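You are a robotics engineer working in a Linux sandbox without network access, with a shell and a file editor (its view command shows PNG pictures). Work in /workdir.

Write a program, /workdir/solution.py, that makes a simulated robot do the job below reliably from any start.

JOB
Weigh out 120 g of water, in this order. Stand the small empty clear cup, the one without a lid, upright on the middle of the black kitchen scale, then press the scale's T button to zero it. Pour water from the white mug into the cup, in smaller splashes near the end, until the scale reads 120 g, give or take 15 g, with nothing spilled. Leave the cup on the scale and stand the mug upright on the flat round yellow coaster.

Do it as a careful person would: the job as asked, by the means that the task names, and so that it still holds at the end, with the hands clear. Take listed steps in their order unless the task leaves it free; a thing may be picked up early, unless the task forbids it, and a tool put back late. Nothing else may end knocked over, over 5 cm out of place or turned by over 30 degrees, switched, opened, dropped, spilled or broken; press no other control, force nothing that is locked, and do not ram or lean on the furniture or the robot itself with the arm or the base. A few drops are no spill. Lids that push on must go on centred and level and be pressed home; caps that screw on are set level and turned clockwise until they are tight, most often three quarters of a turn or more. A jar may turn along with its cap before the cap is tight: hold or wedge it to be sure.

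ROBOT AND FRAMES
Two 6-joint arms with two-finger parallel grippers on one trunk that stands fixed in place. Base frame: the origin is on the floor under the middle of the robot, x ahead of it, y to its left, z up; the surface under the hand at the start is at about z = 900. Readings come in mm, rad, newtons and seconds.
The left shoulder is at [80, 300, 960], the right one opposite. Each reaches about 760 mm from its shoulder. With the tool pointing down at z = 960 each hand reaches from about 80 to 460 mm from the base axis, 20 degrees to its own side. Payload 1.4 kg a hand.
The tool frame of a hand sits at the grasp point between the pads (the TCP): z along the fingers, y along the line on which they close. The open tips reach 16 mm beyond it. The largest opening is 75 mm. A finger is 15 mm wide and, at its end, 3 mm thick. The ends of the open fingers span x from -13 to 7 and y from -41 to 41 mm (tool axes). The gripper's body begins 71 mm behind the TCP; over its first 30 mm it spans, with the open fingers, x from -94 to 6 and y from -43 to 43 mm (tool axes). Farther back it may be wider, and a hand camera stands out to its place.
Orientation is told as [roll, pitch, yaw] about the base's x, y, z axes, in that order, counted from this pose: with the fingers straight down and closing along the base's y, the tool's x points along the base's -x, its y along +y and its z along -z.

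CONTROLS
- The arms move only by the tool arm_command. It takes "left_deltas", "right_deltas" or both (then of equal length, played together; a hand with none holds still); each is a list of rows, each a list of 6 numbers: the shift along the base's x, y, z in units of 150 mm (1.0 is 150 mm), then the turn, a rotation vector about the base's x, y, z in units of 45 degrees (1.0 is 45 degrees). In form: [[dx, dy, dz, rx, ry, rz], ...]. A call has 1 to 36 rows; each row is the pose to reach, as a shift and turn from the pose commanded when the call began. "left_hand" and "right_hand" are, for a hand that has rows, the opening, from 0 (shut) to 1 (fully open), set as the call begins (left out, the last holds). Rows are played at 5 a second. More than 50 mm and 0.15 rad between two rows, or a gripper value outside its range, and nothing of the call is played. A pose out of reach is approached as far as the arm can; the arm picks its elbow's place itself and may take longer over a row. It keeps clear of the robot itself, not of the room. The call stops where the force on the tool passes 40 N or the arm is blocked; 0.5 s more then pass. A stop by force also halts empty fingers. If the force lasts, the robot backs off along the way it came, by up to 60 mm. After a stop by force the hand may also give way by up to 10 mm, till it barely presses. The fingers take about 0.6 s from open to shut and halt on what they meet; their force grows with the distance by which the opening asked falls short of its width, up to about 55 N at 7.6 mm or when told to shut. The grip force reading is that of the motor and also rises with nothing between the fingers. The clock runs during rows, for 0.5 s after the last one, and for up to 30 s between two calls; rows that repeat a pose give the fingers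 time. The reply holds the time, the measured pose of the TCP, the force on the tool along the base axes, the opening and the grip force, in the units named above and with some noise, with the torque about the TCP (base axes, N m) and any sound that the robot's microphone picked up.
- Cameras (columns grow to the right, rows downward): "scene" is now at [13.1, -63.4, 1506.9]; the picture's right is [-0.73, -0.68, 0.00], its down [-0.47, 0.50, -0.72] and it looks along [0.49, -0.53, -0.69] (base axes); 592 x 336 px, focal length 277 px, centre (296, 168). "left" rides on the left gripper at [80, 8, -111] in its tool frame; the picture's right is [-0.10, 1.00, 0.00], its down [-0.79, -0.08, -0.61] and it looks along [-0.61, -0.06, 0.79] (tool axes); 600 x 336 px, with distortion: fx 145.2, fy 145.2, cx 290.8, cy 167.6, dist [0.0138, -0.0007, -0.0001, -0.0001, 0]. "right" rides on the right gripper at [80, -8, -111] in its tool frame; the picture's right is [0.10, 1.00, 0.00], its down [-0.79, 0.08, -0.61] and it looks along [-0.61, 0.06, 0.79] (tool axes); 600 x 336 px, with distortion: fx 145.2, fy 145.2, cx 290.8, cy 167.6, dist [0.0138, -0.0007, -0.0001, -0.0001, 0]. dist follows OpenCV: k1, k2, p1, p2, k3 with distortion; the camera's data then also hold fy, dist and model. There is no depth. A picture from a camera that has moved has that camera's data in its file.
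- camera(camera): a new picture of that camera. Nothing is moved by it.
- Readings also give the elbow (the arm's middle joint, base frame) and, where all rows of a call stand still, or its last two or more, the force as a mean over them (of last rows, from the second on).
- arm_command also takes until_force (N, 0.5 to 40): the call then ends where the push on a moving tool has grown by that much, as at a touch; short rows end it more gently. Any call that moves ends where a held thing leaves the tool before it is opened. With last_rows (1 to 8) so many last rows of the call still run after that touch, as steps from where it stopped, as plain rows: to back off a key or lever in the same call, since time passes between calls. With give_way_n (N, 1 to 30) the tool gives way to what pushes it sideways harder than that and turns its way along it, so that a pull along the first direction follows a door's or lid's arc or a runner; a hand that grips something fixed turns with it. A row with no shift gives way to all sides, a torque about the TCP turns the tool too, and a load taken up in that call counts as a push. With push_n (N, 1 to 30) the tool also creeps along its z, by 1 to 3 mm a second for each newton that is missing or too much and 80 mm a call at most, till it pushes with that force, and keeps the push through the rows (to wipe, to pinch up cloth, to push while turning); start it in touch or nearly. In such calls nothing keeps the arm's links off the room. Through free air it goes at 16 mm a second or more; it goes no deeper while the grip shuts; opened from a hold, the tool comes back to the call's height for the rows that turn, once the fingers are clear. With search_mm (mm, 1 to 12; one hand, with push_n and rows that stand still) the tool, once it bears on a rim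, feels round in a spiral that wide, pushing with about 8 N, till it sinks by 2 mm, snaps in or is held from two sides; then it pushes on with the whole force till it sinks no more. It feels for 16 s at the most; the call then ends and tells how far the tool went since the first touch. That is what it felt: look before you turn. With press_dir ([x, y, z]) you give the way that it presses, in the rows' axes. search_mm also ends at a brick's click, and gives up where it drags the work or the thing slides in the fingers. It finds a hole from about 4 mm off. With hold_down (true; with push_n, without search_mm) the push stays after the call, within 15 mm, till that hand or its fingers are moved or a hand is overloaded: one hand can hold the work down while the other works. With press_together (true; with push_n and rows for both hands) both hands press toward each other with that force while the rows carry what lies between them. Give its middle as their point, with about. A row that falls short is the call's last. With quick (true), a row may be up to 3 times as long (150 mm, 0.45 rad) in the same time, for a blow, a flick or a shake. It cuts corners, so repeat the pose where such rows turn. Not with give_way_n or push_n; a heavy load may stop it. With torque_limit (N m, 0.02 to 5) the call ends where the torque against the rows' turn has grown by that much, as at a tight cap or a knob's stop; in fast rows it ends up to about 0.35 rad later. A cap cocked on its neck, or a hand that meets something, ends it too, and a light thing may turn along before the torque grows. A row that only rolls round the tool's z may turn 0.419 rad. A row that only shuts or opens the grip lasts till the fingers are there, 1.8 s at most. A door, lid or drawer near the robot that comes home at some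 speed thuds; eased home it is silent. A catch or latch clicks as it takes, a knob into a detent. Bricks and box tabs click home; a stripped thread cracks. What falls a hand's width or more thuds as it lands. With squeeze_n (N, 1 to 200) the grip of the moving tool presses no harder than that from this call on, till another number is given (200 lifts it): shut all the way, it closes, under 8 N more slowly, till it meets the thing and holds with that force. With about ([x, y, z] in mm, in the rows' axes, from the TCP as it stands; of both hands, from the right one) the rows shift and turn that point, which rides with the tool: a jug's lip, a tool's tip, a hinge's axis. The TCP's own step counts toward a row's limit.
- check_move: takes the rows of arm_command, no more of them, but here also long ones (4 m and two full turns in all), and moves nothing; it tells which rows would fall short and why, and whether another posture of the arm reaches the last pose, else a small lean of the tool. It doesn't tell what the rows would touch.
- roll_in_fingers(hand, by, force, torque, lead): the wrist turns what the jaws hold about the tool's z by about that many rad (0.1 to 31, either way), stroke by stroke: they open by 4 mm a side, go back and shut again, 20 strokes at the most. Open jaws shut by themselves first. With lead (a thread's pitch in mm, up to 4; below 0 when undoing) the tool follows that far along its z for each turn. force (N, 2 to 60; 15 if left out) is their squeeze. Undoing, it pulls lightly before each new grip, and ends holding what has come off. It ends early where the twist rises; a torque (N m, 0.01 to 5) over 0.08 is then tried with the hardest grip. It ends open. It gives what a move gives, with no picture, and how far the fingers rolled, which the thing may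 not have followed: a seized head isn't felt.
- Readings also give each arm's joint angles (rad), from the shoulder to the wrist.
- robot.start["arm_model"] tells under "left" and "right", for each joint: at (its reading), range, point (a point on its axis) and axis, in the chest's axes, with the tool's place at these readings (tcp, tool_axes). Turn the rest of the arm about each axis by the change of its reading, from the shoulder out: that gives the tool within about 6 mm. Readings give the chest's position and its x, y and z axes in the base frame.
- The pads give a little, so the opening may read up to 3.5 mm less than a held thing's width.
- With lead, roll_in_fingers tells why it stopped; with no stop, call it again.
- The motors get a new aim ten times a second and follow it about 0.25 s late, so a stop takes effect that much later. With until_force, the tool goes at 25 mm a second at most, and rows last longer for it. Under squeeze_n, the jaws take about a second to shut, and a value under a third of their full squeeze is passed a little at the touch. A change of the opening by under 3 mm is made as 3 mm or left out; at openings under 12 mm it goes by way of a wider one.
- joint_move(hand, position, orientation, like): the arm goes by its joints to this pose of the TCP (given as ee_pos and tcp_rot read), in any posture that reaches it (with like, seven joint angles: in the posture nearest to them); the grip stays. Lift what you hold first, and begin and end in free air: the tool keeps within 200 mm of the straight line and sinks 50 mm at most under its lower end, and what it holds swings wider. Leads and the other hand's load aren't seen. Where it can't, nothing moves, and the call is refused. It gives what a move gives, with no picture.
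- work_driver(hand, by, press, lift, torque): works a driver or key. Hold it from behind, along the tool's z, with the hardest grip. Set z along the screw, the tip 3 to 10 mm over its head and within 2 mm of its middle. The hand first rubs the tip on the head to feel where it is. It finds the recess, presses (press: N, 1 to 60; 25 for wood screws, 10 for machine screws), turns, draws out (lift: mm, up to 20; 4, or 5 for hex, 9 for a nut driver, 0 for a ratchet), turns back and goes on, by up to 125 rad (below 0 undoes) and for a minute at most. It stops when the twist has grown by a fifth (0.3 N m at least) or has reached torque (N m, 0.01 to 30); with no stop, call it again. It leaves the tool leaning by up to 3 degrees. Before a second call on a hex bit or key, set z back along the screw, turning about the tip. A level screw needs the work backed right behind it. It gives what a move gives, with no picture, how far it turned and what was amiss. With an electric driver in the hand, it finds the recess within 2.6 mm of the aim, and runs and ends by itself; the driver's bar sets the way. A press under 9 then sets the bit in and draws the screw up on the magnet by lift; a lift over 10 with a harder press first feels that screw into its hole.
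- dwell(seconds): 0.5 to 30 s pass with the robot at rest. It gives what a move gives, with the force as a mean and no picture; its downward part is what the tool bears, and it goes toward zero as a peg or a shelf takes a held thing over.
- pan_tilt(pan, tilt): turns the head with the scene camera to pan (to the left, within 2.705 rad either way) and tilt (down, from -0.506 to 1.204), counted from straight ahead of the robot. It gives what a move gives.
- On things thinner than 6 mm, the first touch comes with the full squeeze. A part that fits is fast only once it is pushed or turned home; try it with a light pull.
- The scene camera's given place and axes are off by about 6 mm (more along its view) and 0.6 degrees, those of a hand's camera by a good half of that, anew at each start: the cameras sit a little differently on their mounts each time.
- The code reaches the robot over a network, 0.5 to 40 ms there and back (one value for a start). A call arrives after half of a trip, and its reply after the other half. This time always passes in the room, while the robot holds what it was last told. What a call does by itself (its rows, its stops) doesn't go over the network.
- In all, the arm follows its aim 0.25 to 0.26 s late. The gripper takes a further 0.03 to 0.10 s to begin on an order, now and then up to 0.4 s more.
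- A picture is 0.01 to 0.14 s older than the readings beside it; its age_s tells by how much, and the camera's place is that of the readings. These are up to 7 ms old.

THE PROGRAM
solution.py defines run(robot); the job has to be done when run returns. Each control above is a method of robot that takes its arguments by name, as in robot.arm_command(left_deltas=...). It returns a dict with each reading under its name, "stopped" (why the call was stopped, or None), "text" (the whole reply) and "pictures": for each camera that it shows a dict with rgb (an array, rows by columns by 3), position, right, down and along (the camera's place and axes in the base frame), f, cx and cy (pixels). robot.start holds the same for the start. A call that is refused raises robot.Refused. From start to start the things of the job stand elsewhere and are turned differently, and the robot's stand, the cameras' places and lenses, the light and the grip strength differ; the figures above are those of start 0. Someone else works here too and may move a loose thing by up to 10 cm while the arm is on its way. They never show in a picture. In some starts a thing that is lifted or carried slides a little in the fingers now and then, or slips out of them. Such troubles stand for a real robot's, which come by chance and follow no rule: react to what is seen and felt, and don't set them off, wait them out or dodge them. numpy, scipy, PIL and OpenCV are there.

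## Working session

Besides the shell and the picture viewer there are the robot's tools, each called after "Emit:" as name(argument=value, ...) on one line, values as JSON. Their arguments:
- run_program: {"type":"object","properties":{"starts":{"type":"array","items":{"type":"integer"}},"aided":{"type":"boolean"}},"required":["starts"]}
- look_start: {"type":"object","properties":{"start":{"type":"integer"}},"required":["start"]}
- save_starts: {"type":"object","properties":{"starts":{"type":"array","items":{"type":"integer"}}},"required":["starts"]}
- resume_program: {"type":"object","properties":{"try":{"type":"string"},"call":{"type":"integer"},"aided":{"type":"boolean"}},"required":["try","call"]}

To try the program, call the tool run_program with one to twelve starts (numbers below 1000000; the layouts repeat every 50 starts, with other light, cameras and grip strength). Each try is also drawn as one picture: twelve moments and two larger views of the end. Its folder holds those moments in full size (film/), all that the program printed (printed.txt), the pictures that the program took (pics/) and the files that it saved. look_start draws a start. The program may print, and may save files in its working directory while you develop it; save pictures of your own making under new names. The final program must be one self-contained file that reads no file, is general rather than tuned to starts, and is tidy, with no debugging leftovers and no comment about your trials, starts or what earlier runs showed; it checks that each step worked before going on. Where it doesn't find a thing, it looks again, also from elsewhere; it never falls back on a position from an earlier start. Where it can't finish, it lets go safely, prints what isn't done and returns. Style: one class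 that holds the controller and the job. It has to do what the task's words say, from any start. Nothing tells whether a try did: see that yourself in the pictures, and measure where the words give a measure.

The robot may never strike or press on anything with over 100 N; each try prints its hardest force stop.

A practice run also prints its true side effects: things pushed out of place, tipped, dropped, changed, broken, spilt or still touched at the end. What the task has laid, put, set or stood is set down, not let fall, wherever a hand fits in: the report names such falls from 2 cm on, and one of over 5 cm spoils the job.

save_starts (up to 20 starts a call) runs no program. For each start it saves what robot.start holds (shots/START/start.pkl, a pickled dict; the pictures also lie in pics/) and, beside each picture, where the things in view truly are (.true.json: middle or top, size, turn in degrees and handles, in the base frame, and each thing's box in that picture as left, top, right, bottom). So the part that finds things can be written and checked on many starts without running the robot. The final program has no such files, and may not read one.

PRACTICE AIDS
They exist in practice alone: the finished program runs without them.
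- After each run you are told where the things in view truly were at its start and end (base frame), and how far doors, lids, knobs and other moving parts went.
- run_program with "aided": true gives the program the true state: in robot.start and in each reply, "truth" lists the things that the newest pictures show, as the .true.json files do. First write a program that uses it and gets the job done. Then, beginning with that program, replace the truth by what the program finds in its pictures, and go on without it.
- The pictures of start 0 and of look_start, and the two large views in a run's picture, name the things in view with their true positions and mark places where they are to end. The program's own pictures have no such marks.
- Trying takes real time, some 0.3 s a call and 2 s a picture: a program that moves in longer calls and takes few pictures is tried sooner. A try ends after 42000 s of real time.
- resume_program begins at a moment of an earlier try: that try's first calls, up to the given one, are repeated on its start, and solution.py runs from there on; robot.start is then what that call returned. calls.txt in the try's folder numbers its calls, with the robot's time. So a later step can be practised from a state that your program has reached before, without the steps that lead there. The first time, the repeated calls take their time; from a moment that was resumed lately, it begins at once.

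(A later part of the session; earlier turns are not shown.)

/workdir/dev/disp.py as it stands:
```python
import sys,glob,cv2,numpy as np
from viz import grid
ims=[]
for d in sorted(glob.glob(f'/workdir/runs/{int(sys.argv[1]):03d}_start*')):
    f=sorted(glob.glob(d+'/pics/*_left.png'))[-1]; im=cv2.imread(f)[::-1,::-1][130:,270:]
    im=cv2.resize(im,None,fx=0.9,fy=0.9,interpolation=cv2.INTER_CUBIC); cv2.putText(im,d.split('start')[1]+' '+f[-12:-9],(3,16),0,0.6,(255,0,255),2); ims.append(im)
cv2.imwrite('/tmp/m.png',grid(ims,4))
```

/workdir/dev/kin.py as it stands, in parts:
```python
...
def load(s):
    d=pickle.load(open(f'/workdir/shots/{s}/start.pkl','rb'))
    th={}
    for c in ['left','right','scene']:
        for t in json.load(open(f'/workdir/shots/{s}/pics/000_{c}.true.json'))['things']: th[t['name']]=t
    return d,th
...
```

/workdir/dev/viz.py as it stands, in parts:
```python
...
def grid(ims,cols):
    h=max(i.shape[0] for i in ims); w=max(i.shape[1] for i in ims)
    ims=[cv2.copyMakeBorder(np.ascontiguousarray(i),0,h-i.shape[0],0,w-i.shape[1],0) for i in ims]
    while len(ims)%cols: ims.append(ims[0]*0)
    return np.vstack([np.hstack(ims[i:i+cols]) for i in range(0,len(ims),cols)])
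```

Emit:
run_program(starts=[251,252,253,254,255,256,257,258,259,260], aided=false)

```text
start 251: the program ran to its end; ended at 260 s after 213 calls; force stops 0; side effects: none; picture: runs/035_start251/film.png
truly, at the start (base frame, mm): rinsing cup middle [589.0, 331.0, 943.0], turned -111.0 degrees; kitchen scale pan top [548.0, 90.0, 918.0], turned -90.0 degrees; kitchen scale tare button middle [444.0, 35.0, 919.0], slid to -0.0 (shut 0.0, open 2.0); plastic mug middle [446.0, -132.0, 955.0], turned 41.0 degrees; round coaster middle [638.0, -146.0, 902.0], turned -133.0 degrees; kitchen scale middle [530.0, 90.0, 909.0], turned -90.0 degrees; gear bearing middle [660.0, -300.0, 907.0], turned -90.0 degrees; sorting tray middle [687.0, -430.0, 917.0], turned -90.0 degrees; sponge middle [700.0, 390.0, 916.0]; chick figurine middle [672.0, 480.0, 920.0], turned -60.0 degrees; sanding block middle [720.0, 280.0, 915.0], turned -2.0 degrees; fox figurine middle [667.0, 529.0, 925.0], turned -100.0 degrees; plastic scraper middle [725.0, 212.0, 906.0], turned -90.0 degrees
truly, at the end (base frame, mm): rinsing cup middle [546.0, 89.0, 961.0], turned -138.0 degrees; kitchen scale pan top [548.0, 90.0, 918.0], turned -90.0 degrees; kitchen scale tare button middle [444.0, 35.0, 919.0], slid to -0.0 (shut 0.0, open 2.0); plastic mug middle [620.0, -154.0, 959.0], turned -162.0 degrees; round coaster middle [638.0, -146.0, 902.0], turned -133.0 degrees
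truly, parts that move: kitchen scale tare button slides from 0 (shut) to 2 (open) mm: -0 at the start, -0 to 2 on the way, -0 at the end; dryer heat dial turns from -45 (shut) to 45 (open) degrees: -45 at the start, -45 to -45 on the way, -45 at the end; green gear turns from 0 (shut) to 360 (open) degrees: -0 at the start, -0 to -0 on the way, -0 at the end; green gear turns from 0 (shut) to 360 (open) degrees: -0 at the start, -0 to -0 on the way, -0 at the end; green gear turns from 0 (shut) to 360 (open) degrees: -0 at the start, -0 to -0 on the way, -0 at the end; green sun gear turns from 0 (shut) to 360 (open) degrees: 0 at the start, 0 to 0 on the way, 0 at the end; green gear turns from 0 (shut) to 360 (open) degrees: -0 at the start, -0 to -0 on the way, -0 at the end; dryer start button slides from 0 (shut) to 2 (open) mm: -0 at the start, -0 to -0 on the way, -0 at the end
Done: the scale shows 118 g.

start 252: the program ran to its end; ended at 362 s after 301 calls; force stops 0; side effects: none; picture: runs/035_start252/film.png
truly, at the start (base frame, mm): rinsing cup middle [646.0, 271.0, 943.0], turned -24.0 degrees; kitchen scale pan top [598.0, 90.0, 918.0], turned -90.0 degrees; kitchen scale tare button middle [494.0, 35.0, 919.0], slid to -0.0 (shut 0.0, open 2.0); plastic mug middle [484.0, -116.0, 955.0], turned -1.0 degrees; round coaster middle [713.0, -181.0, 902.0], turned 98.0 degrees; kitchen scale middle [580.0, 90.0, 909.0], turned -90.0 degrees; gear bearing middle [710.0, -300.0, 907.0], turned -90.0 degrees; sorting tray middle [737.0, -430.0, 917.0], turned -90.0 degrees; sponge middle [750.0, 390.0, 916.0]; chick figurine middle [722.0, 480.0, 920.0], turned -60.0 degrees; sanding block middle [770.0, 280.0, 915.0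], turned -2.0 degrees; fox figurine middle [717.0, 529.0, 925.0], turned -100.0 degrees; plastic scraper middle [775.0, 212.0, 906.0], turned -90.0 degrees; dryer power switch middle [809.0, -283.0, 928.0], slid to 0.0 (shut 0.0, open 9.0); dryer heat dial middle [801.0, -230.0, 944.0], turned to -45.0 degrees (shut -45.0, open 45.0); dryer start button middle [812.0, -292.0, 968.0], slid to -0.0 (shut 0.0, open 2.0)
truly, at the end (base frame, mm): rinsing cup middle [597.0, 85.0, 961.0], turned -49.0 degrees; kitchen scale pan top [598.0, 90.0, 918.0], turned -90.0 degrees; kitchen scale tare button middle [494.0, 35.0, 919.0], slid to -0.0 (shut 0.0, open 2.0); plastic mug middle [694.0, -188.0, 959.0], turned -170.0 degrees; round coaster middle [713.0, -181.0, 902.0], turned 98.0 degrees
truly, parts that move: kitchen scale tare button slides from 0 (shut) to 2 (open) mm: -0 at the start, -0 to 2 on the way, -0 at the end; dryer power switch slides from 0 (shut) to 9 (open) mm: 0 at the start, 0 to 0 on the way, 0 at the end; dryer heat dial turns from -45 (shut) to 45 (open) degrees: -45 at the start, -45 to -45 on the way, -45 at the end; dryer start button slides from 0 (shut) to 2 (open) mm: -0 at the start, -0 to -0 on the way, -0 at the end; green gear turns from 0 (shut) to 360 (open) degrees: -0 at the start, -0 to -0 on the way, -0 at the end; green sun gear turns from 0 (shut) to 360 (open) degrees: 0 at the start, 0 to 0 on the way, 0 at the end; green gear turns from 0 (shut) to 360 (open) degrees: -0 at the start, -0 to -0 on the way, -0 at the end; green gear turns from 0 (shut) to 360 (open) degrees: -0 at the start, -0 to -0 on the way, -0 at the end
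Done: the scale shows 123 g.

start 253: the program ran to its end; ended at 307 s after 262 calls; force stops 0; side effects: none; picture: runs/035_start253/film.png
truly, at the start (base frame, mm): rinsing cup middle [545.0, 312.0, 943.0], turned 146.0 degrees; kitchen scale pan top [598.0, 140.0, 918.0], turned -90.0 degrees; kitchen scale tare button middle [494.0, 85.0, 919.0], slid to -0.0 (shut 0.0, open 2.0); plastic mug middle [497.0, -68.0, 955.0], turned 143.0 degrees; round coaster middle [662.0, -107.0, 902.0], turned -28.0 degrees; gear bearing middle [710.0, -250.0, 907.0], turned -90.0 degrees; sorting tray middle [737.0, -380.0, 917.0], turned -90.0 degrees; dryer power switch middle [809.0, -233.0, 928.0], slid to 0.0 (shut 0.0, open 9.0); dryer heat dial middle [801.0, -180.0, 944.0], turned to -45.0 degrees (shut -45.0, open 45.0); fox figurine middle [717.0, 579.0, 925.0], turned -100.0 degrees; chick figurine middle [722.0, 530.0, 920.0], turned -60.0 degrees; penguin figurine middle [719.0, 639.0, 927.0], turned -70.0 degrees
truly, at the end (base frame, mm): rinsing cup middle [598.0, 139.0, 961.0], turned 127.0 degrees; kitchen scale pan top [598.0, 140.0, 918.0], turned -90.0 degrees; kitchen scale tare button middle [494.0, 85.0, 919.0], slid to -0.0 (shut 0.0, open 2.0); plastic mug middle [643.0, -113.0, 959.0], turned -165.0 degrees; round coaster middle [663.0, -107.0, 902.0], turned -28.0 degrees
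truly, parts that move: kitchen scale tare button slides from 0 (shut) to 2 (open) mm: -0 at the start, -0 to 2 on the way, -0 at the end; dryer power switch slides from 0 (shut) to 9 (open) mm: 0 at the start, 0 to 0 on the way, 0 at the end; dryer heat dial turns from -45 (shut) to 45 (open) degrees: -45 at the start, -45 to -45 on the way, -45 at the end; green sun gear turns from 0 (shut) to 360 (open) degrees: 0 at the start, 0 to 0 on the way, 0 at the end; dryer start button slides from 0 (shut) to 2 (open) mm: -0 at the start, -0 to -0 on the way, -0 at the end; dryer lid turns from 0 (shut) to 100 (open) degrees: -0 at the start, -0 to -0 on the way, -0 at the end; green gear turns from 0 (shut) to 360 (open) degrees: -0 at the start, -0 to -0 on the way, -0 at the end; green gear turns from 0 (shut) to 360 (open) degrees: -0 at the start, -0 to -0 on the way, -0 at the end
Done: the scale shows 123 g.

start 254: the program ran to its end; ended at 228 s after 191 calls; force stops 0; side effects: none; picture: runs/035_start254/film.png
truly, at the start (base frame, mm): rinsing cup middle [536.0, 277.0, 943.0], turned 95.0 degrees; kitchen scale pan top [548.0, 90.0, 918.0], turned -90.0 degrees; kitchen scale tare button middle [444.0, 35.0, 919.0], slid to -0.0 (shut 0.0, open 2.0); plastic mug middle [474.0, -205.0, 955.0], turned 173.0 degrees; round coaster middle [644.0, -86.0, 902.0], turned -80.0 degrees; kitchen scale middle [530.0, 90.0, 909.0], turned -90.0 degrees; gear bearing middle [660.0, -300.0, 907.0], turned -90.0 degrees; sorting tray middle [687.0, -430.0, 917.0], turned -90.0 degrees; sponge middle [700.0, 390.0, 916.0]; chick figurine middle [672.0, 480.0, 920.0], turned -60.0 degrees; sanding block middle [720.0, 280.0, 915.0],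 turned -2.0 degrees; fox figurine middle [667.0, 529.0, 925.0], turned -100.0 degrees; plastic scraper middle [725.0, 212.0, 906.0], turned -90.0 degrees
truly, at the end (base frame, mm): rinsing cup middle [546.0, 90.0, 961.0], turned 74.0 degrees; kitchen scale pan top [548.0, 90.0, 918.0], turned -90.0 degrees; kitchen scale tare button middle [444.0, 35.0, 919.0], slid to -0.0 (shut 0.0, open 2.0); plastic mug middle [627.0, -95.0, 959.0], turned -159.0 degrees; round coaster middle [644.0, -86.0, 902.0], turned -80.0 degrees
truly, parts that move: kitchen scale tare button slides from 0 (shut) to 2 (open) mm: -0 at the start, -0 to 2 on the way, -0 at the end; dryer heat dial turns from -45 (shut) to 45 (open) degrees: -45 at the start, -45 to -45 on the way, -45 at the end; green sun gear turns from 0 (shut) to 360 (open) degrees: 0 at the start, 0 to 0 on the way, 0 at the end; dryer start button slides from 0 (shut) to 2 (open) mm: -0 at the start, -0 to -0 on the way, -0 at the end; dryer power switch slides from 0 (shut) to 9 (open) mm: 0 at the start, 0 to 0 on the way, 0 at the end; green gear turns from 0 (shut) to 360 (open) degrees: -0 at the start, -0 to -0 on the way, -0 at the end; green gear turns from 0 (shut) to 360 (open) degrees: -0 at the start, -0 to -0 on the way, -0 at the end; green gear turns from 0 (shut) to 360 (open) degrees: -0 at the start, -0 to -0 on the way, -0 at the end
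Done: the scale shows 123 g.

start 255: the program ran to its end; ended at 314 s after 250 calls; force stops 0; side effects: none; picture: runs/035_start255/film.png
truly, at the start (base frame, mm): rinsing cup middle [596.0, 258.0, 943.0], turned 20.0 degrees; kitchen scale pan top [598.0, 90.0, 918.0], turned -90.0 degrees; kitchen scale tare button middle [494.0, 35.0, 919.0], slid to -0.0 (shut 0.0, open 2.0); plastic mug middle [621.0, -213.0, 955.0], turned 2.0 degrees; round coaster middle [614.0, -81.0, 902.0], turned -69.0 degrees; kitchen scale middle [580.0, 90.0, 909.0], turned -90.0 degrees; gear bearing middle [710.0, -300.0, 907.0], turned -90.0 degrees; sorting tray middle [737.0, -430.0, 917.0], turned -90.0 degrees; sponge middle [750.0, 390.0, 916.0]; chick figurine middle [722.0, 480.0, 920.0], turned -60.0 degrees; sanding block middle [770.0, 280.0, 915.0], turned -2.0 degrees; plastic scraper middle [775.0, 212.0, 906.0], turned -90.0 degrees; fox figurine middle [717.0, 529.0, 925.0], turned -100.0 degrees; dryer heat dial middle [801.0, -230.0, 944.0], turned to -45.0 degrees (shut -45.0, open 45.0); dryer power switch middle [809.0, -283.0, 928.0], slid to 0.0 (shut 0.0, open 9.0); dryer start button middle [812.0, -292.0, 968.0], slid to -0.0 (shut 0.0, open 2.0)
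truly, at the end (base frame, mm): rinsing cup middle [597.0, 89.0, 961.0], turned 6.0 degrees; kitchen scale pan top [598.0, 90.0, 918.0], turned -90.0 degrees; kitchen scale tare button middle [494.0, 35.0, 919.0], slid to -0.0 (shut 0.0, open 2.0); plastic mug middle [594.0, -90.0, 959.0], turned -159.0 degrees; round coaster middle [614.0, -81.0, 902.0], turned -69.0 degrees
truly, parts that move: kitchen scale tare button slides from 0 (shut) to 2 (open) mm: -0 at the start, -0 to 2 on the way, -0 at the end; dryer heat dial turns from -45 (shut) to 45 (open) degrees: -45 at the start, -45 to -45 on the way, -45 at the end; dryer power switch slides from 0 (shut) to 9 (open) mm: 0 at the start, 0 to 0 on the way, 0 at the end; dryer start button slides from 0 (shut) to 2 (open) mm: -0 at the start, -0 to -0 on the way, -0 at the end; green gear turns from 0 (shut) to 360 (open) degrees: -0 at the start, -0 to -0 on the way, -0 at the end; green sun gear turns from 0 (shut) to 360 (open) degrees: 0 at the start, 0 to 0 on the way, 0 at the end; green gear turns from 0 (shut) to 360 (open) degrees: -0 at the start, -0 to -0 on the way, -0 at the end; green gear turns from 0 (shut) to 360 (open) degrees: -0 at the start, -0 to -0 on the way, -0 at the end
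Done: the scale shows 115 g.

start 256: the program ran to its end; ended at 219 s after 184 calls; force stops 0; side effects: none; picture: runs/035_start256/film.png
truly, at the start (base frame, mm): rinsing cup middle [466.0, 280.0, 943.0], turned 167.0 degrees; kitchen scale pan top [548.0, 90.0, 918.0], turned -90.0 degrees; kitchen scale tare button middle [444.0, 35.0, 919.0], slid to -0.0 (shut 0.0, open 2.0); plastic mug middle [442.0, -175.0, 955.0], turned -150.0 degrees; round coaster middle [647.0, -152.0, 902.0], turned -27.0 degrees; kitchen scale middle [530.0, 90.0, 909.0], turned -90.0 degrees; gear bearing middle [660.0, -300.0, 907.0], turned -90.0 degrees; sorting tray middle [687.0, -430.0, 917.0], turned -90.0 degrees; sponge middle [700.0, 390.0, 916.0]; chick figurine middle [672.0, 480.0, 920.0], turned -60.0 degrees; sanding block middle [720.0, 280.0, 915.0], turned -2.0 degrees; fox figurine middle [667.0, 529.0, 925.0], turned -100.0 degrees; plastic scraper middle [725.0, 212.0, 906.0], turned -90.0 degrees
truly, at the end (base frame, mm): rinsing cup middle [546.0, 91.0, 961.0], turned 146.0 degrees; kitchen scale pan top [548.0, 90.0, 918.0], turned -90.0 degrees; kitchen scale tare button middle [444.0, 35.0, 919.0], slid to -0.0 (shut 0.0, open 2.0); plastic mug middle [626.0, -159.0, 959.0], turned -166.0 degrees; round coaster middle [647.0, -152.0, 902.0], turned -27.0 degrees
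truly, parts that move: kitchen scale tare button slides from 0 (shut) to 2 (open) mm: -0 at the start, -0 to 2 on the way, -0 at the end; dryer heat dial turns from -45 (shut) to 45 (open) degrees: -45 at the start, -45 to -45 on the way, -45 at the end; green gear turns from 0 (shut) to 360 (open) degrees: -0 at the start, -0 to -0 on the way, -0 at the end; green gear turns from 0 (shut) to 360 (open) degrees: -0 at the start, -0 to -0 on the way, -0 at the end; green gear turns from 0 (shut) to 360 (open) degrees: -0 at the start, -0 to -0 on the way, -0 at the end; green sun gear turns from 0 (shut) to 360 (open) degrees: 0 at the start, 0 to 0 on the way, 0 at the end; green gear turns from 0 (shut) to 360 (open) degrees: -0 at the start, -0 to -0 on the way, -0 at the end; dryer start button slides from 0 (shut) to 2 (open) mm: -0 at the start, -0 to -0 on the way, -0 at the end
Done: the scale shows 118 g.

start 257: the program ran to its end; ended at 270 s after 236 calls; force stops 0; side effects: none; picture: runs/035_start257/film.png
truly, at the start (base frame, mm): rinsing cup middle [501.0, 336.0, 943.0], turned 90.0 degrees; kitchen scale pan top [548.0, 140.0, 918.0], turned -90.0 degrees; kitchen scale tare button middle [444.0, 85.0, 919.0], slid to -0.0 (shut 0.0, open 2.0); plastic mug middle [459.0, -191.0, 955.0], turned -97.0 degrees; round coaster middle [616.0, -120.0, 902.0], turned 146.0 degrees; gear bearing middle [660.0, -250.0, 907.0], turned -90.0 degrees; sorting tray middle [687.0, -380.0, 917.0], turned -90.0 degrees; fox figurine middle [667.0, 579.0, 925.0], turned -100.0 degrees; chick figurine middle [672.0, 530.0, 920.0], turned -60.0 degrees; penguin figurine middle [669.0, 639.0, 927.0], turned -70.0 degrees; gnome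 figurine middle [672.0, 695.0, 937.0], turned -105.0 degrees; owl figurine middle [668.0, 749.0, 930.0], turned -80.0 degrees; sponge middle [700.0, 440.0, 916.0]
truly, at the end (base frame, mm): rinsing cup middle [546.0, 138.0, 961.0], turned 66.0 degrees; kitchen scale pan top [548.0, 140.0, 918.0], turned -90.0 degrees; kitchen scale tare button middle [444.0, 85.0, 919.0], slid to -0.0 (shut 0.0, open 2.0); plastic mug middle [598.0, -128.0, 959.0], turned -163.0 degrees; round coaster middle [616.0, -120.0, 902.0], turned 146.0 degrees
truly, parts that move: kitchen scale tare button slides from 0 (shut) to 2 (open) mm: -0 at the start, -0 to 2 on the way, -0 at the end; dryer heat dial turns from -45 (shut) to 45 (open) degrees: -45 at the start, -45 to -45 on the way, -45 at the end; green sun gear turns from 0 (shut) to 360 (open) degrees: 0 at the start, 0 to 0 on the way, 0 at the end; green gear turns from 0 (shut) to 360 (open) degrees: -0 at the start, -0 to -0 on the way, -0 at the end; dryer start button slides from 0 (shut) to 2 (open) mm: -0 at the start, -0 to -0 on the way, -0 at the end; dryer power switch slides from 0 (shut) to 9 (open) mm: 0 at the start, 0 to 0 on the way, 0 at the end; green gear turns from 0 (shut) to 360 (open) degrees: -0 at the start, -0 to -0 on the way, -0 at the end; green gear turns from 0 (shut) to 360 (open) degrees: -0 at the start, -0 to -0 on the way, -0 at the end
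Done: the scale shows 122 g.

start 258: the program ran to its end; ended at 256 s after 213 calls; force stops 0; side effects: none; picture: runs/035_start258/film.png
truly, at the start (base frame, mm): rinsing cup middle [466.0, 279.0, 943.0], turned 168.0 degrees; kitchen scale pan top [548.0, 90.0, 918.0], turned -90.0 degrees; kitchen scale tare button middle [444.0, 35.0, 919.0], slid to -0.0 (shut 0.0, open 2.0); plastic mug middle [476.0, -203.0, 955.0], turned 73.0 degrees; round coaster middle [652.0, -178.0, 902.0], turned -76.0 degrees; kitchen scale middle [530.0, 90.0, 909.0], turned -90.0 degrees; gear bearing middle [660.0, -300.0, 907.0], turned -90.0 degrees; sorting tray middle [687.0, -430.0, 917.0], turned -90.0 degrees; sponge middle [700.0, 390.0, 916.0]; chick figurine middle [672.0, 480.0, 920.0], turned -60.0 degrees; sanding block middle [720.0, 280.0, 915.0], turned -2.0 degrees; fox figurine middle [667.0, 529.0, 925.0], turned -100.0 degrees; plastic scraper middle [725.0, 212.0, 906.0], turned -90.0 degrees
truly, at the end (base frame, mm): rinsing cup middle [545.0, 88.0, 961.0], turned 148.0 degrees; kitchen scale pan top [548.0, 90.0, 918.0], turned -90.0 degrees; kitchen scale tare button middle [444.0, 35.0, 919.0], slid to -0.0 (shut 0.0, open 2.0); plastic mug middle [632.0, -185.0, 959.0], turned -169.0 degrees; round coaster middle [652.0, -178.0, 902.0], turned -76.0 degrees
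truly, parts that move: kitchen scale tare button slides from 0 (shut) to 2 (open) mm: -0 at the start, -0 to 2 on the way, -0 at the end; dryer heat dial turns from -45 (shut) to 45 (open) degrees: -45 at the start, -45 to -45 on the way, -45 at the end; green sun gear turns from 0 (shut) to 360 (open) degrees: 0 at the start, 0 to 0 on the way, 0 at the end; dryer start button slides from 0 (shut) to 2 (open) mm: -0 at the start, -0 to -0 on the way, -0 at the end; dryer power switch slides from 0 (shut) to 9 (open) mm: 0 at the start, 0 to 0 on the way, 0 at the end; dryer lid turns from 0 (shut) to 100 (open) degrees: -0 at the start, -0 to -0 on the way, -0 at the end; green gear turns from 0 (shut) to 360 (open) degrees: -0 at the start, -0 to -0 on the way, -0 at the end; green gear turns from 0 (shut) to 360 (open) degrees: -0 at the start, -0 to -0 on the way, -0 at the end
Done: the scale shows 115 g.

start 259: the program ran to its end; ended at 263 s after 217 calls; force stops 0; side effects: none; picture: runs/035_start259/film.png
truly, at the start (base frame, mm): rinsing cup middle [561.0, 281.0, 943.0], turned -50.0 degrees; kitchen scale pan top [548.0, 90.0, 918.0], turned -90.0 degrees; kitchen scale tare button middle [444.0, 35.0, 919.0], slid to -0.0 (shut 0.0, open 2.0); plastic mug middle [539.0, -245.0, 955.0], turned -48.0 degrees; round coaster middle [533.0, -93.0, 902.0], turned -79.0 degrees; kitchen scale middle [530.0, 90.0, 909.0], turned -90.0 degrees; gear bearing middle [660.0, -300.0, 907.0], turned -90.0 degrees; sorting tray middle [687.0, -430.0, 917.0], turned -90.0 degrees; sponge middle [700.0, 390.0, 916.0]; chick figurine middle [672.0, 480.0, 920.0], turned -60.0 degrees; sanding block middle [720.0, 280.0, 915.0],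 turned -2.0 degrees; fox figurine middle [667.0, 529.0, 925.0], turned -100.0 degrees; plastic scraper middle [725.0, 212.0, 906.0], turned -90.0 degrees
truly, at the end (base frame, mm): rinsing cup middle [552.0, 89.0, 961.0], turned -72.0 degrees; kitchen scale pan top [548.0, 90.0, 918.0], turned -90.0 degrees; kitchen scale tare button middle [444.0, 35.0, 919.0], slid to -0.0 (shut 0.0, open 2.0); plastic mug middle [515.0, -103.0, 959.0], turned -157.0 degrees; round coaster middle [533.0, -93.0, 902.0], turned -79.0 degrees
truly, parts that move: kitchen scale tare button slides from 0 (shut) to 2 (open) mm: -0 at the start, -0 to 2 on the way, -0 at the end; dryer heat dial turns from -45 (shut) to 45 (open) degrees: -45 at the start, -45 to -45 on the way, -45 at the end; green gear turns from 0 (shut) to 360 (open) degrees: -0 at the start, -0 to -0 on the way, -0 at the end; green gear turns from 0 (shut) to 360 (open) degrees: -0 at the start, -0 to -0 on the way, -0 at the end; green sun gear turns from 0 (shut) to 360 (open) degrees: 0 at the start, 0 to 0 on the way, 0 at the end; green gear turns from 0 (shut) to 360 (open) degrees: -0 at the start, -0 to -0 on the way, -0 at the end; green gear turns from 0 (shut) to 360 (open) degrees: -0 at the start, -0 to -0 on the way, -0 at the end; green gear turns from 0 (shut) to 360 (open) degrees: -0 at the start, -0 to -0 on the way, -0 at the end
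Done: the scale shows 120 g.

start 260: the program ran to its end; ended at 266 s after 215 calls; force stops 0; side effects: none; picture: runs/035_start260/film.png
truly, at the start (base frame, mm): rinsing cup middle [563.0, 183.0, 943.0], turned 50.0 degrees; kitchen scale pan top [548.0, -10.0, 918.0], turned -90.0 degrees; kitchen scale tare button middle [444.0, -65.0, 919.0], slid to -0.0 (shut 0.0, open 2.0); plastic mug middle [520.0, -303.0, 955.0], turned -94.0 degrees; round coaster middle [672.0, -267.0, 902.0], turned -96.0 degrees; kitchen scale middle [530.0, -10.0, 909.0], turned -90.0 degrees; gear bearing middle [660.0, -400.0, 907.0], turned -90.0 degrees; chick figurine middle [672.0, 380.0, 920.0], turned -60.0 degrees; fox figurine middle [667.0, 429.0, 925.0], turned -100.0 degrees; sponge middle [700.0, 290.0, 916.0]; penguin figurine middle [669.0, 489.0, 927.0], turned -70.0 degrees; sanding block middle [720.0, 180.0, 915.0], turned -2.0 degrees; gnome figurine middle [672.0, 545.0, 937.0], turned -105.0 degrees; sorting tray middle [687.0, -530.0, 917.0], turned -90.0 degrees; dryer heat dial middle [751.0, -330.0, 944.0], turned to -45.0 degrees (shut -45.0, open 45.0)
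truly, at the end (base frame, mm): rinsing cup middle [547.0, -8.0, 961.0], turned 23.0 degrees; kitchen scale pan top [548.0, -10.0, 918.0], turned -90.0 degrees; kitchen scale tare button middle [444.0, -65.0, 919.0], slid to -0.0 (shut 0.0, open 2.0); plastic mug middle [651.0, -267.0, 959.0], turned -179.0 degrees; round coaster middle [674.0, -268.0, 902.0], turned -98.0 degrees
truly, parts that move: kitchen scale tare button slides from 0 (shut) to 2 (open) mm: -0 at the start, -0 to 2 on the way, -0 at the end; dryer heat dial turns from -45 (shut) to 45 (open) degrees: -45 at the start, -45 to -45 on the way, -45 at the end; green sun gear turns from 0 (shut) to 360 (open) degrees: 0 at the start, 0 to 0 on the way, 0 at the end; green gear turns from 0 (shut) to 360 (open) degrees: -0 at the start, -0 to -0 on the way, -0 at the end; green gear turns from 0 (shut) to 360 (open) degrees: -0 at the start, -0 to -0 on the way, -0 at the end; green gear turns from 0 (shut) to 360 (open) degrees: -0 at the start, -0 to -0 on the way, -0 at the end; green gear turns from 0 (shut) to 360 (open) degrees: -0 at the start, -0 to -0 on the way, -0 at the end; dryer power switch slides from 0 (shut) to 9 (open) mm: 0 at the start, 0 to 0 on the way, 0 at the end
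Done: the scale shows 116 g.
```

```bash
cd /workdir; cmp solution.py bak/solution_run031.py && echo same; ls runs/035_start251 runs/035_start251/pics | head -30; mkdir -p pics; ./py dev/disp.py 35 && cp /tmp/m.png pics/displays_035.png && ls -la pics/displays_035.png
```

```text
same
runs/035_start251:
calls.txt
film
film.png
pics
printed.txt
solution.py

runs/035_start251/pics:
000_left.json
000_left.png
000_right.json
000_right.png
000_scene.json
000_scene.png
004_left.json
004_left.png
008_right.json
008_right.png
010_scene.json
010_scene.png
013_scene.json
013_scene.png
014_scene.json
014_scene.png
016_scene.json
016_scene.png
017_left.json
017_left.png
020_scene.json
-rw-r--r-- 1 agent agent 863486 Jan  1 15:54 pics/displays_035.png
```

View /workdir/pics/displays_035.png

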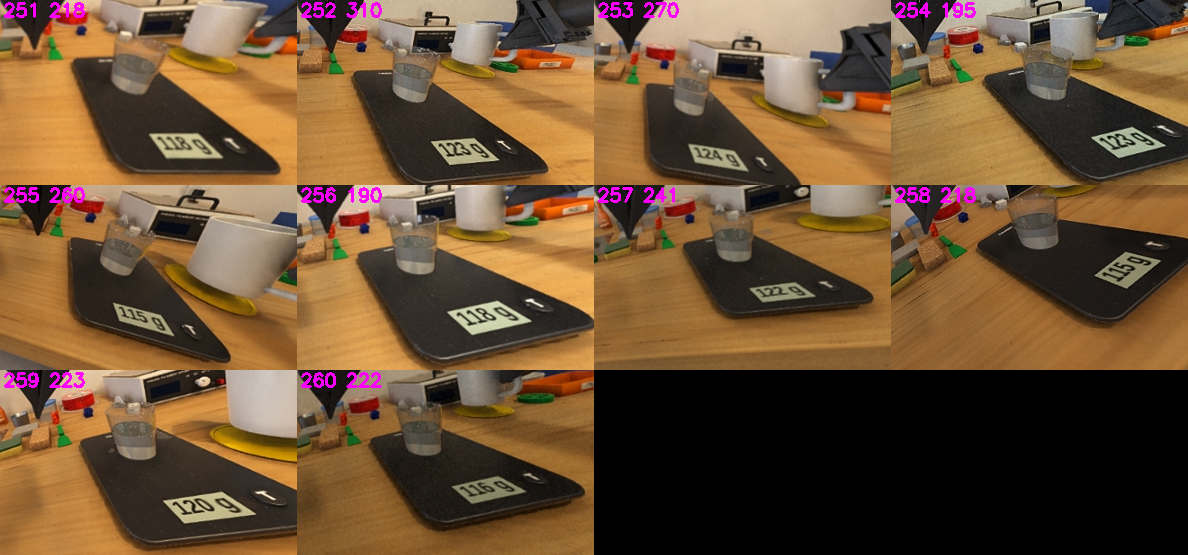

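View /workdir/runs/035_start255/film.png

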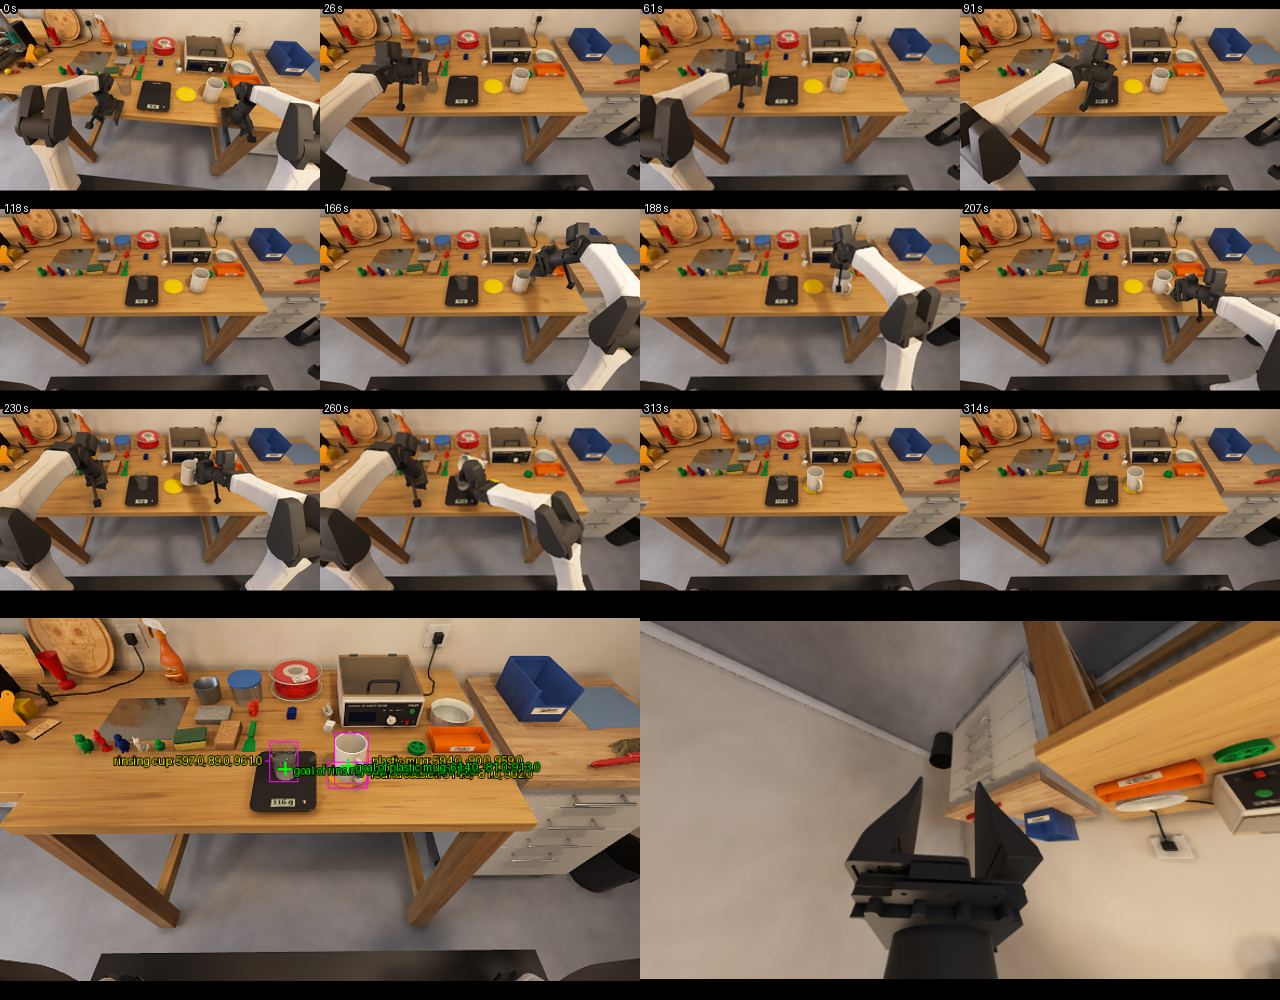

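```bash
cd /workdir; cat > dev/check35.py <<'E'
import glob,cv2,json,numpy as np
from viz import grid
f=sorted(glob.glob('runs/035_start259/pics/*_left.png'))
ims=[]
for p in (f[-1],):
    im=cv2.imread(p)[::-1,::-1][130:,300:540]
    ims.append(cv2.resize(im,None,fx=4,fy=4,interpolation=cv2.INTER_CUBIC))
cv2.imwrite('pics/pan_259.png',ims[0])
for d in sorted(glob.glob('runs/035_start*')):
    print(d,[p[-12:-9] for p in sorted(glob.glob(d+'/pics/*_left.png'))])
t=sorted(glob.glob('shots/*/pics/*scene.true.json'))[:1]
for p in t:
    j=json.load(open(p))
    items=j if isinstance(j,list) else j.get('things',j)
    for it in items:
        s=json.dumps(it)
        if 'mug' in s or 'coaster' in s: print(s)
E
./py dev/check35.py; grep -n -E "^[A-Z_]+ *=" solution.py | head -50
```

```text
runs/035_start251 ['000', '004', '017', '021', '024', '027', '033', '034', '037', '038', '041', '042', '045', '046', '064', '068', '071', '082', '130', '134', '135', '137', '144', '149', '154', '159', '166', '173', '175', '179', '190', '192', '196', '201', '203', '206', '208', '213', '218']
runs/035_start252 ['000', '004', '017', '021', '031', '035', '038', '041', '047', '048', '051', '052', '055', '056', '059', '060', '079', '083', '086', '098', '217', '220', '221', '224', '231', '236', '241', '246', '253', '259', '261', '265', '272', '274', '278', '283', '285', '289', '293', '295', '297', '299', '305', '310']
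runs/035_start253 ['000', '004', '019', '023', '026', '029', '038', '039', '042', '043', '046', '047', '064', '068', '071', '081', '135', '139', '140', '142', '173', '177', '178', '180', '187', '192', '197', '202', '211', '218', '221', '225', '230', '232', '236', '240', '242', '246', '253', '255', '258', '260', '265', '270']
runs/035_start254 ['000', '004', '017', '020', '024', '027', '034', '035', '038', '039', '042', '043', '061', '065', '068', '080', '104', '107', '108', '111', '118', '123', '128', '137', '143', '145', '149', '158', '160', '164', '169', '171', '175', '182', '185', '187', '189', '195']
runs/035_start255 ['000', '004', '019', '023', '026', '036', '039', '042', '045', '055', '056', '059', '060', '063', '064', '081', '085', '088', '100', '181', '185', '186', '188', '195', '200', '205', '210', '218', '225', '228', '232', '238', '240', '244', '248', '250', '252', '255', '260']
runs/035_start256 ['000', '004', '017', '021', '024', '027', '033', '034', '037', '038', '041', '042', '061', '065', '068', '078', '103', '106', '107', '110', '117', '122', '127', '132', '140', '146', '148', '152', '157', '159', '164', '173', '175', '177', '180', '185', '190']
runs/035_start257 ['000', '004', '017', '021', '024', '027', '037', '038', '041', '042', '045', '046', '065', '069', '072', '085', '135', '139', '140', '142', '149', '154', '159', '164', '172', '181', '183', '187', '193', '195', '199', '206', '208', '212', '219', '221', '224', '226', '231', '236', '241']
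runs/035_start258 ['000', '004', '017', '021', '024', '027', '033', '034', '037', '038', '041', '042', '060', '064', '067', '084', '132', '136', '137', '139', '146', '151', '156', '161', '167', '175', '177', '181', '186', '188', '192', '200', '203', '205', '207', '213', '218']
runs/035_start259 ['000', '004', '017', '021', '024', '027', '033', '034', '037', '038', '041', '042', '061', '065', '068', '079', '136', '139', '140', '142', '149', '154', '159', '164', '172', '180', '182', '186', '192', '194', '198', '206', '208', '211', '213', '218', '223']
runs/035_start260 ['000', '004', '017', '021', '030', '033', '036', '039', '045', '046', '049', '050', '053', '054', '057', '058', '141', '145', '146', '148', '155', '160', '165', '171', '179', '181', '185', '193', '196', '200', '205', '207', '210', '212', '217', '222']
{"name": "plastic mug", "centre": [228.0, -580.0, 955.0], "size": [121.0, 82.0, 110.0], "yaw": 116.0, "tilt": 0, "foot_top_z": [900.0, 1010.0], "handles": [[204.0, -532.0, 963.0]]}
{"name": "round coaster", "centre": [420.0, -556.0, 902.0], "size": [112.0, 112.0, 4.0], "yaw": 34.0, "tilt": 0, "foot_top_z": [900.0, 904.0], "box": [290, 157, 326, 179]}
15:TABLE = 900.0
16:UP = np.array([0.0, 0.0, 1.0])
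17:DOWN = np.diag([-1.0, 1.0, -1.0])
18:SIDE = {"left": 1, "right": -1}
19:OTHER = {"left": "right", "right": "left"}
147:MUG_GRAMS = 95.0
148:HANDLE = np.array([-73.5, 0.0, 63.0])
150:SIZE = {"cup": (CUP_RADIUS, CUP_HEIGHT), "mug": (MUG_RADIUS, MUG_HEIGHT), "coaster": (COASTER_RADIUS, COASTER_HEIGHT)}
151:PAN = np.array([18.0, 0.0, 18.0])
152:BUTTON = np.array([-86.0, -55.0, 21.0])
161:HANDLE_CURVE = resample(vector([-44, -60, -69, -73.5, -73.5, -69, -60, -44], 0,
163:SHAPES = {
189:WRIST = np.array([-44.0, 0.0, -166.3])
190:STIFFNESS = np.array([80e3, 80e3, 80e3, 11e3, 11e3, 11e3])  # N mm a radian
191:FRICTION = np.array([0.004, 0.008, 0.007, 0.007, 0.004, 0.004])  # radians by which the joints trail their commands
262:FIT_NOISE = np.diag([0.006] * 3 + [0.9] * 3) ** 2
451:GLYPHS = {
470:ADVANCE = {" ": 27.8, "-": 33.3, "g": 61.1}
471:READINGS = np.arange(-40, 300)
568:STATES = ("scene", "left", "right", "left joints", "right joints", *SHAPES)
569:BLOCK = {name: slice(6 * i, 6 * i + 6) for i, name in enumerate(STATES)}
570:JOINT_ERROR = np.radians([1.0, 1.0, 1.3, 2.2, 1.6, 3.5])
571:JOINT_DRIFT = np.radians([0.15, 0.25, 0.3, 0.4, 0.3, 0.4])
572:JOINT_SAG = np.radians([0.1, 0.5, 0.6, 1.0, 0.4, 0.5])
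573:MATCH = {"scale": 0.6, "coaster": 0.55, "mug": 0.5, "cup": 0.4}  # share of an outline that must be met
574:NUDGED = [0, 0, 0.08, 10, 10, 0]
576:TALL = ("cup", "mug")
577:YAWS = np.arange(0, 360, 3.0)
578:OPEN = 75.0
579:CUP_GRIPS = ((52, 48, 0, 0), (57, 48, 0, 0), (63, 56, 0, 0), (69, 64, 0, 0),  # pitch, height, back, lean
581:RIM_GRIPS = ((25, 16, 0), (35, 16, 2), (45, 16, 5), (52, 14, 7), (60, 10, 8), (66, 7, 9))  # pitch, depth, ahead
582:HANDLE_GRIPS = ((60, 0), (65, 3), (70, 8), (74, 12))  # pitch, height over the handle's middle
583:BITE = 10.0  # how far the grasp point goes past the handle's bar
584:CUP_STAGES = ((90, 110), (81, 83), (72, 56), (62, 30))  # back, up
585:RIM_STAGES = ((55, 70), (30, 51), (4, 32))
586:HANDLE_STAGES = ((85, 105), (70, 75), (60, 48), (52, 22))
587:BUTTON_STAGES = ((20, 50), (0, 18))
589:WEIR = 0.63  # grams a second that run over the lip for each square mm of head
```

```bash
cd /workdir; cut -c1-170 runs/035_start259/calls.txt | sed -n 30,130p
```

```text
30 39.7 s camera
31 39.8 s camera
32 43.6 s arm_command
33 43.6 s camera
34 43.8 s camera
35 43.8 s camera
36 47.8 s arm_command
37 47.8 s camera
38 47.9 s camera
39 48.0 s camera
40 49.4 s arm_command
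41 50.5 s arm_command
42 51.6 s arm_command
43 53.2 s arm_command
44 54.3 s arm_command
45 56.1 s arm_command
46 58.2 s arm_command
47 59.5 s arm_command
48 64.5 s arm_command
49 64.6 s camera
50 70.4 s arm_command
51 71.8 s arm_command
52 71.8 s camera
53 71.8 s camera
54 74.3 s arm_command
55 75.6 s arm_command
56 75.6 s camera
57 75.7 s camera
58 77.5 s arm_command
59 77.5 s camera
60 77.5 s camera
61 79.1 s arm_command
62 80.3 s arm_command
63 81.4 s arm_command
64 82.8 s arm_command
65 84.5 s arm_command
66 86.2 s arm_command
67 87.8 s arm_command
68 90.8 s dwell
69 90.8 s camera
70 97.1 s arm_command
71 97.1 s camera
72 97.2 s camera
73 97.2 s camera
74 97.3 s camera
75 103.9 s arm_command
76 103.9 s camera
77 104.0 s camera
78 105.8 s arm_command
79 107.1 s arm_command
80 107.1 s camera
81 107.2 s camera
82 108.8 s arm_command
83 108.8 s camera
84 108.9 s camera
85 110.2 s arm_command
86 111.4 s arm_command
87 112.5 s arm_command
88 114.2 s arm_command
89 115.4 s arm_command
90 118.1 s arm_command
91 118.1 s camera
92 118.4 s camera
93 118.4 s camera
94 126.4 s arm_command
95 127.9 s arm_command
96 129.7 s arm_command
97 131.4 s arm_command
98 132.8 s arm_command
99 137.5 s arm_command
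100 137.6 s camera
101 137.6 s camera
102 142.9 s arm_command
103 144.3 s arm_command
104 144.3 s camera
105 144.3 s camera
106 145.9 s arm_command
107 145.9 s camera
108 146.0 s camera
109 147.6 s arm_command
110 147.6 s camera
111 147.6 s camera
112 149.2 s arm_command
113 149.2 s camera
114 149.3 s camera
115 150.6 s arm_command
116 151.8 s arm_command
117 154.1 s arm_command
118 155.3 s arm_command
119 157.6 s arm_command
120 157.6 s camera
121 162.2 s arm_command
122 163.6 s arm_command
123 163.6 s camera
124 163.8 s camera
125 165.6 s dwell
126 165.6 s camera
127 166.4 s camera
128 168.0 s arm_command
129 169.9 s arm_command
130 169.9 s camera
```

```bash
cd /workdir; cat > dev/check35b.py <<'E'
import glob,cv2,numpy as np
from viz import grid
pre={251:'137',252:'224',253:'180',254:'111',255:'188',256:'110',257:'142',258:'139',259:'142',260:'148'}
ims=[]
for s,n in pre.items():
    im=cv2.imread(f'runs/035_start{s}/pics/{n}_left.png')[::-1,::-1][130:,270:]
    im=cv2.resize(im,None,fx=0.9,fy=0.9,interpolation=cv2.INTER_CUBIC); cv2.putText(im,f'{s} {n}',(3,16),0,0.6,(255,0,255),2); ims.append(im)
cv2.imwrite('pics/zero_035.png',grid(ims,4))
end={251:(620,-154,-162,638,-146,546,89,548,90),252:(694,-188,-170,713,-181,597,85,598,90),253:(643,-113,-165,663,-107,598,139,598,140),
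254:(627,-95,-159,644,-86,546,90,548,90),255:(594,-90,-159,614,-81,597,89,598,90),256:(626,-159,-166,647,-152,546,91,548,90),
257:(598,-128,-163,616,-120,546,138,548,140),258:(632,-185,-169,652,-178,545,88,548,90),259:(515,-103,-157,533,-93,552,89,548,90),260:(651,-267,-179,674,-268,547,-8,548,-10)}
for s,(x,y,a,cx,cy,ux,uy,px,py) in end.items():
    a=np.radians(a); print(s,'mug body off coaster %.1f'%np.hypot(x-19.5*np.cos(a)-cx,y-19.5*np.sin(a)-cy),'cup off pan %.1f'%np.hypot(ux-px,uy-py))
E
./py dev/check35b.py
```

```text
251 mug body off coaster 2.0 cup off pan 2.2
252 mug body off coaster 3.6 cup off pan 5.1
253 mug body off coaster 1.5 cup off pan 1.0
254 mug body off coaster 2.3 cup off pan 2.0
255 mug body off coaster 2.7 cup off pan 1.4
256 mug body off coaster 3.1 cup off pan 2.2
257 mug body off coaster 2.4 cup off pan 2.8
258 mug body off coaster 3.4 cup off pan 3.6
259 mug body off coaster 2.4 cup off pan 4.1
260 mug body off coaster 3.8 cup off pan 2.2
```

View /workdir/pics/pan_259.png

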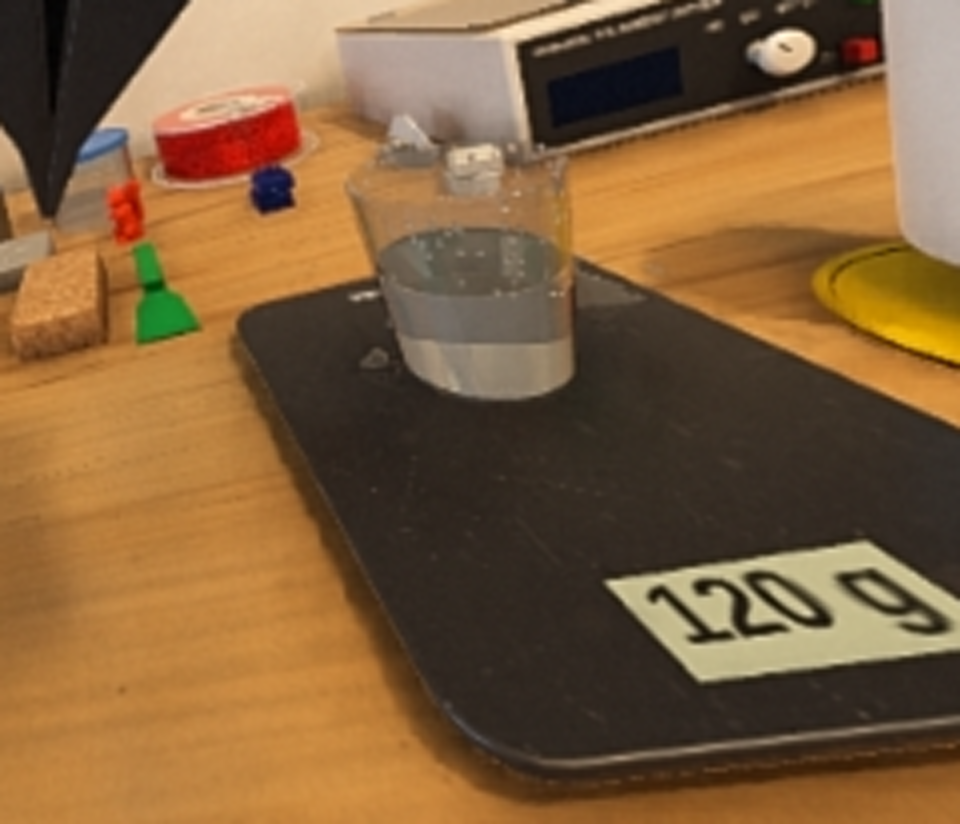

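View /workdir/pics/zero_035.png

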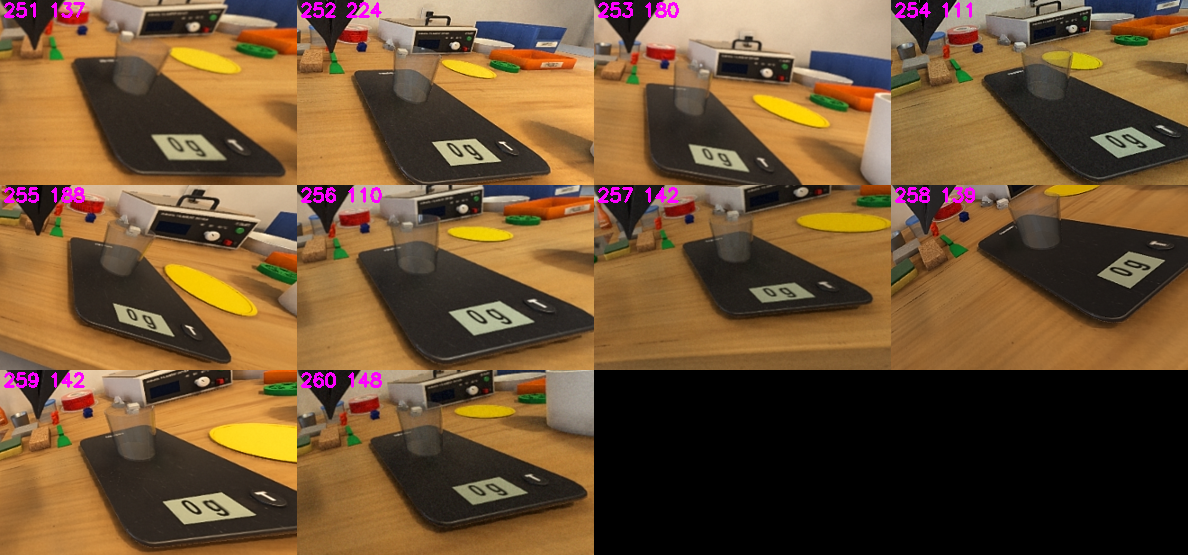

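```bash
cd /workdir; cat > dev/check35c.py <<'E'
import glob,cv2,numpy as np
from viz import grid
ims=[]
for p in sorted(glob.glob('runs/035_start259/pics/*_left.png')):
    n=int(p[-12:-9])
    if n<142: continue
    im=cv2.imread(p)[::-1,::-1][135:255,345:495]
    im=cv2.resize(im,None,fx=2,fy=2,interpolation=cv2.INTER_CUBIC); cv2.putText(im,str(n),(3,16),0,0.6,(255,0,255),2); ims.append(im)
cv2.imwrite('pics/pour_259.png',grid(ims,5))
E
./py dev/check35c.py; cat runs/035_start259/printed.txt
```

```text
Done: the scale shows 120 g.
```

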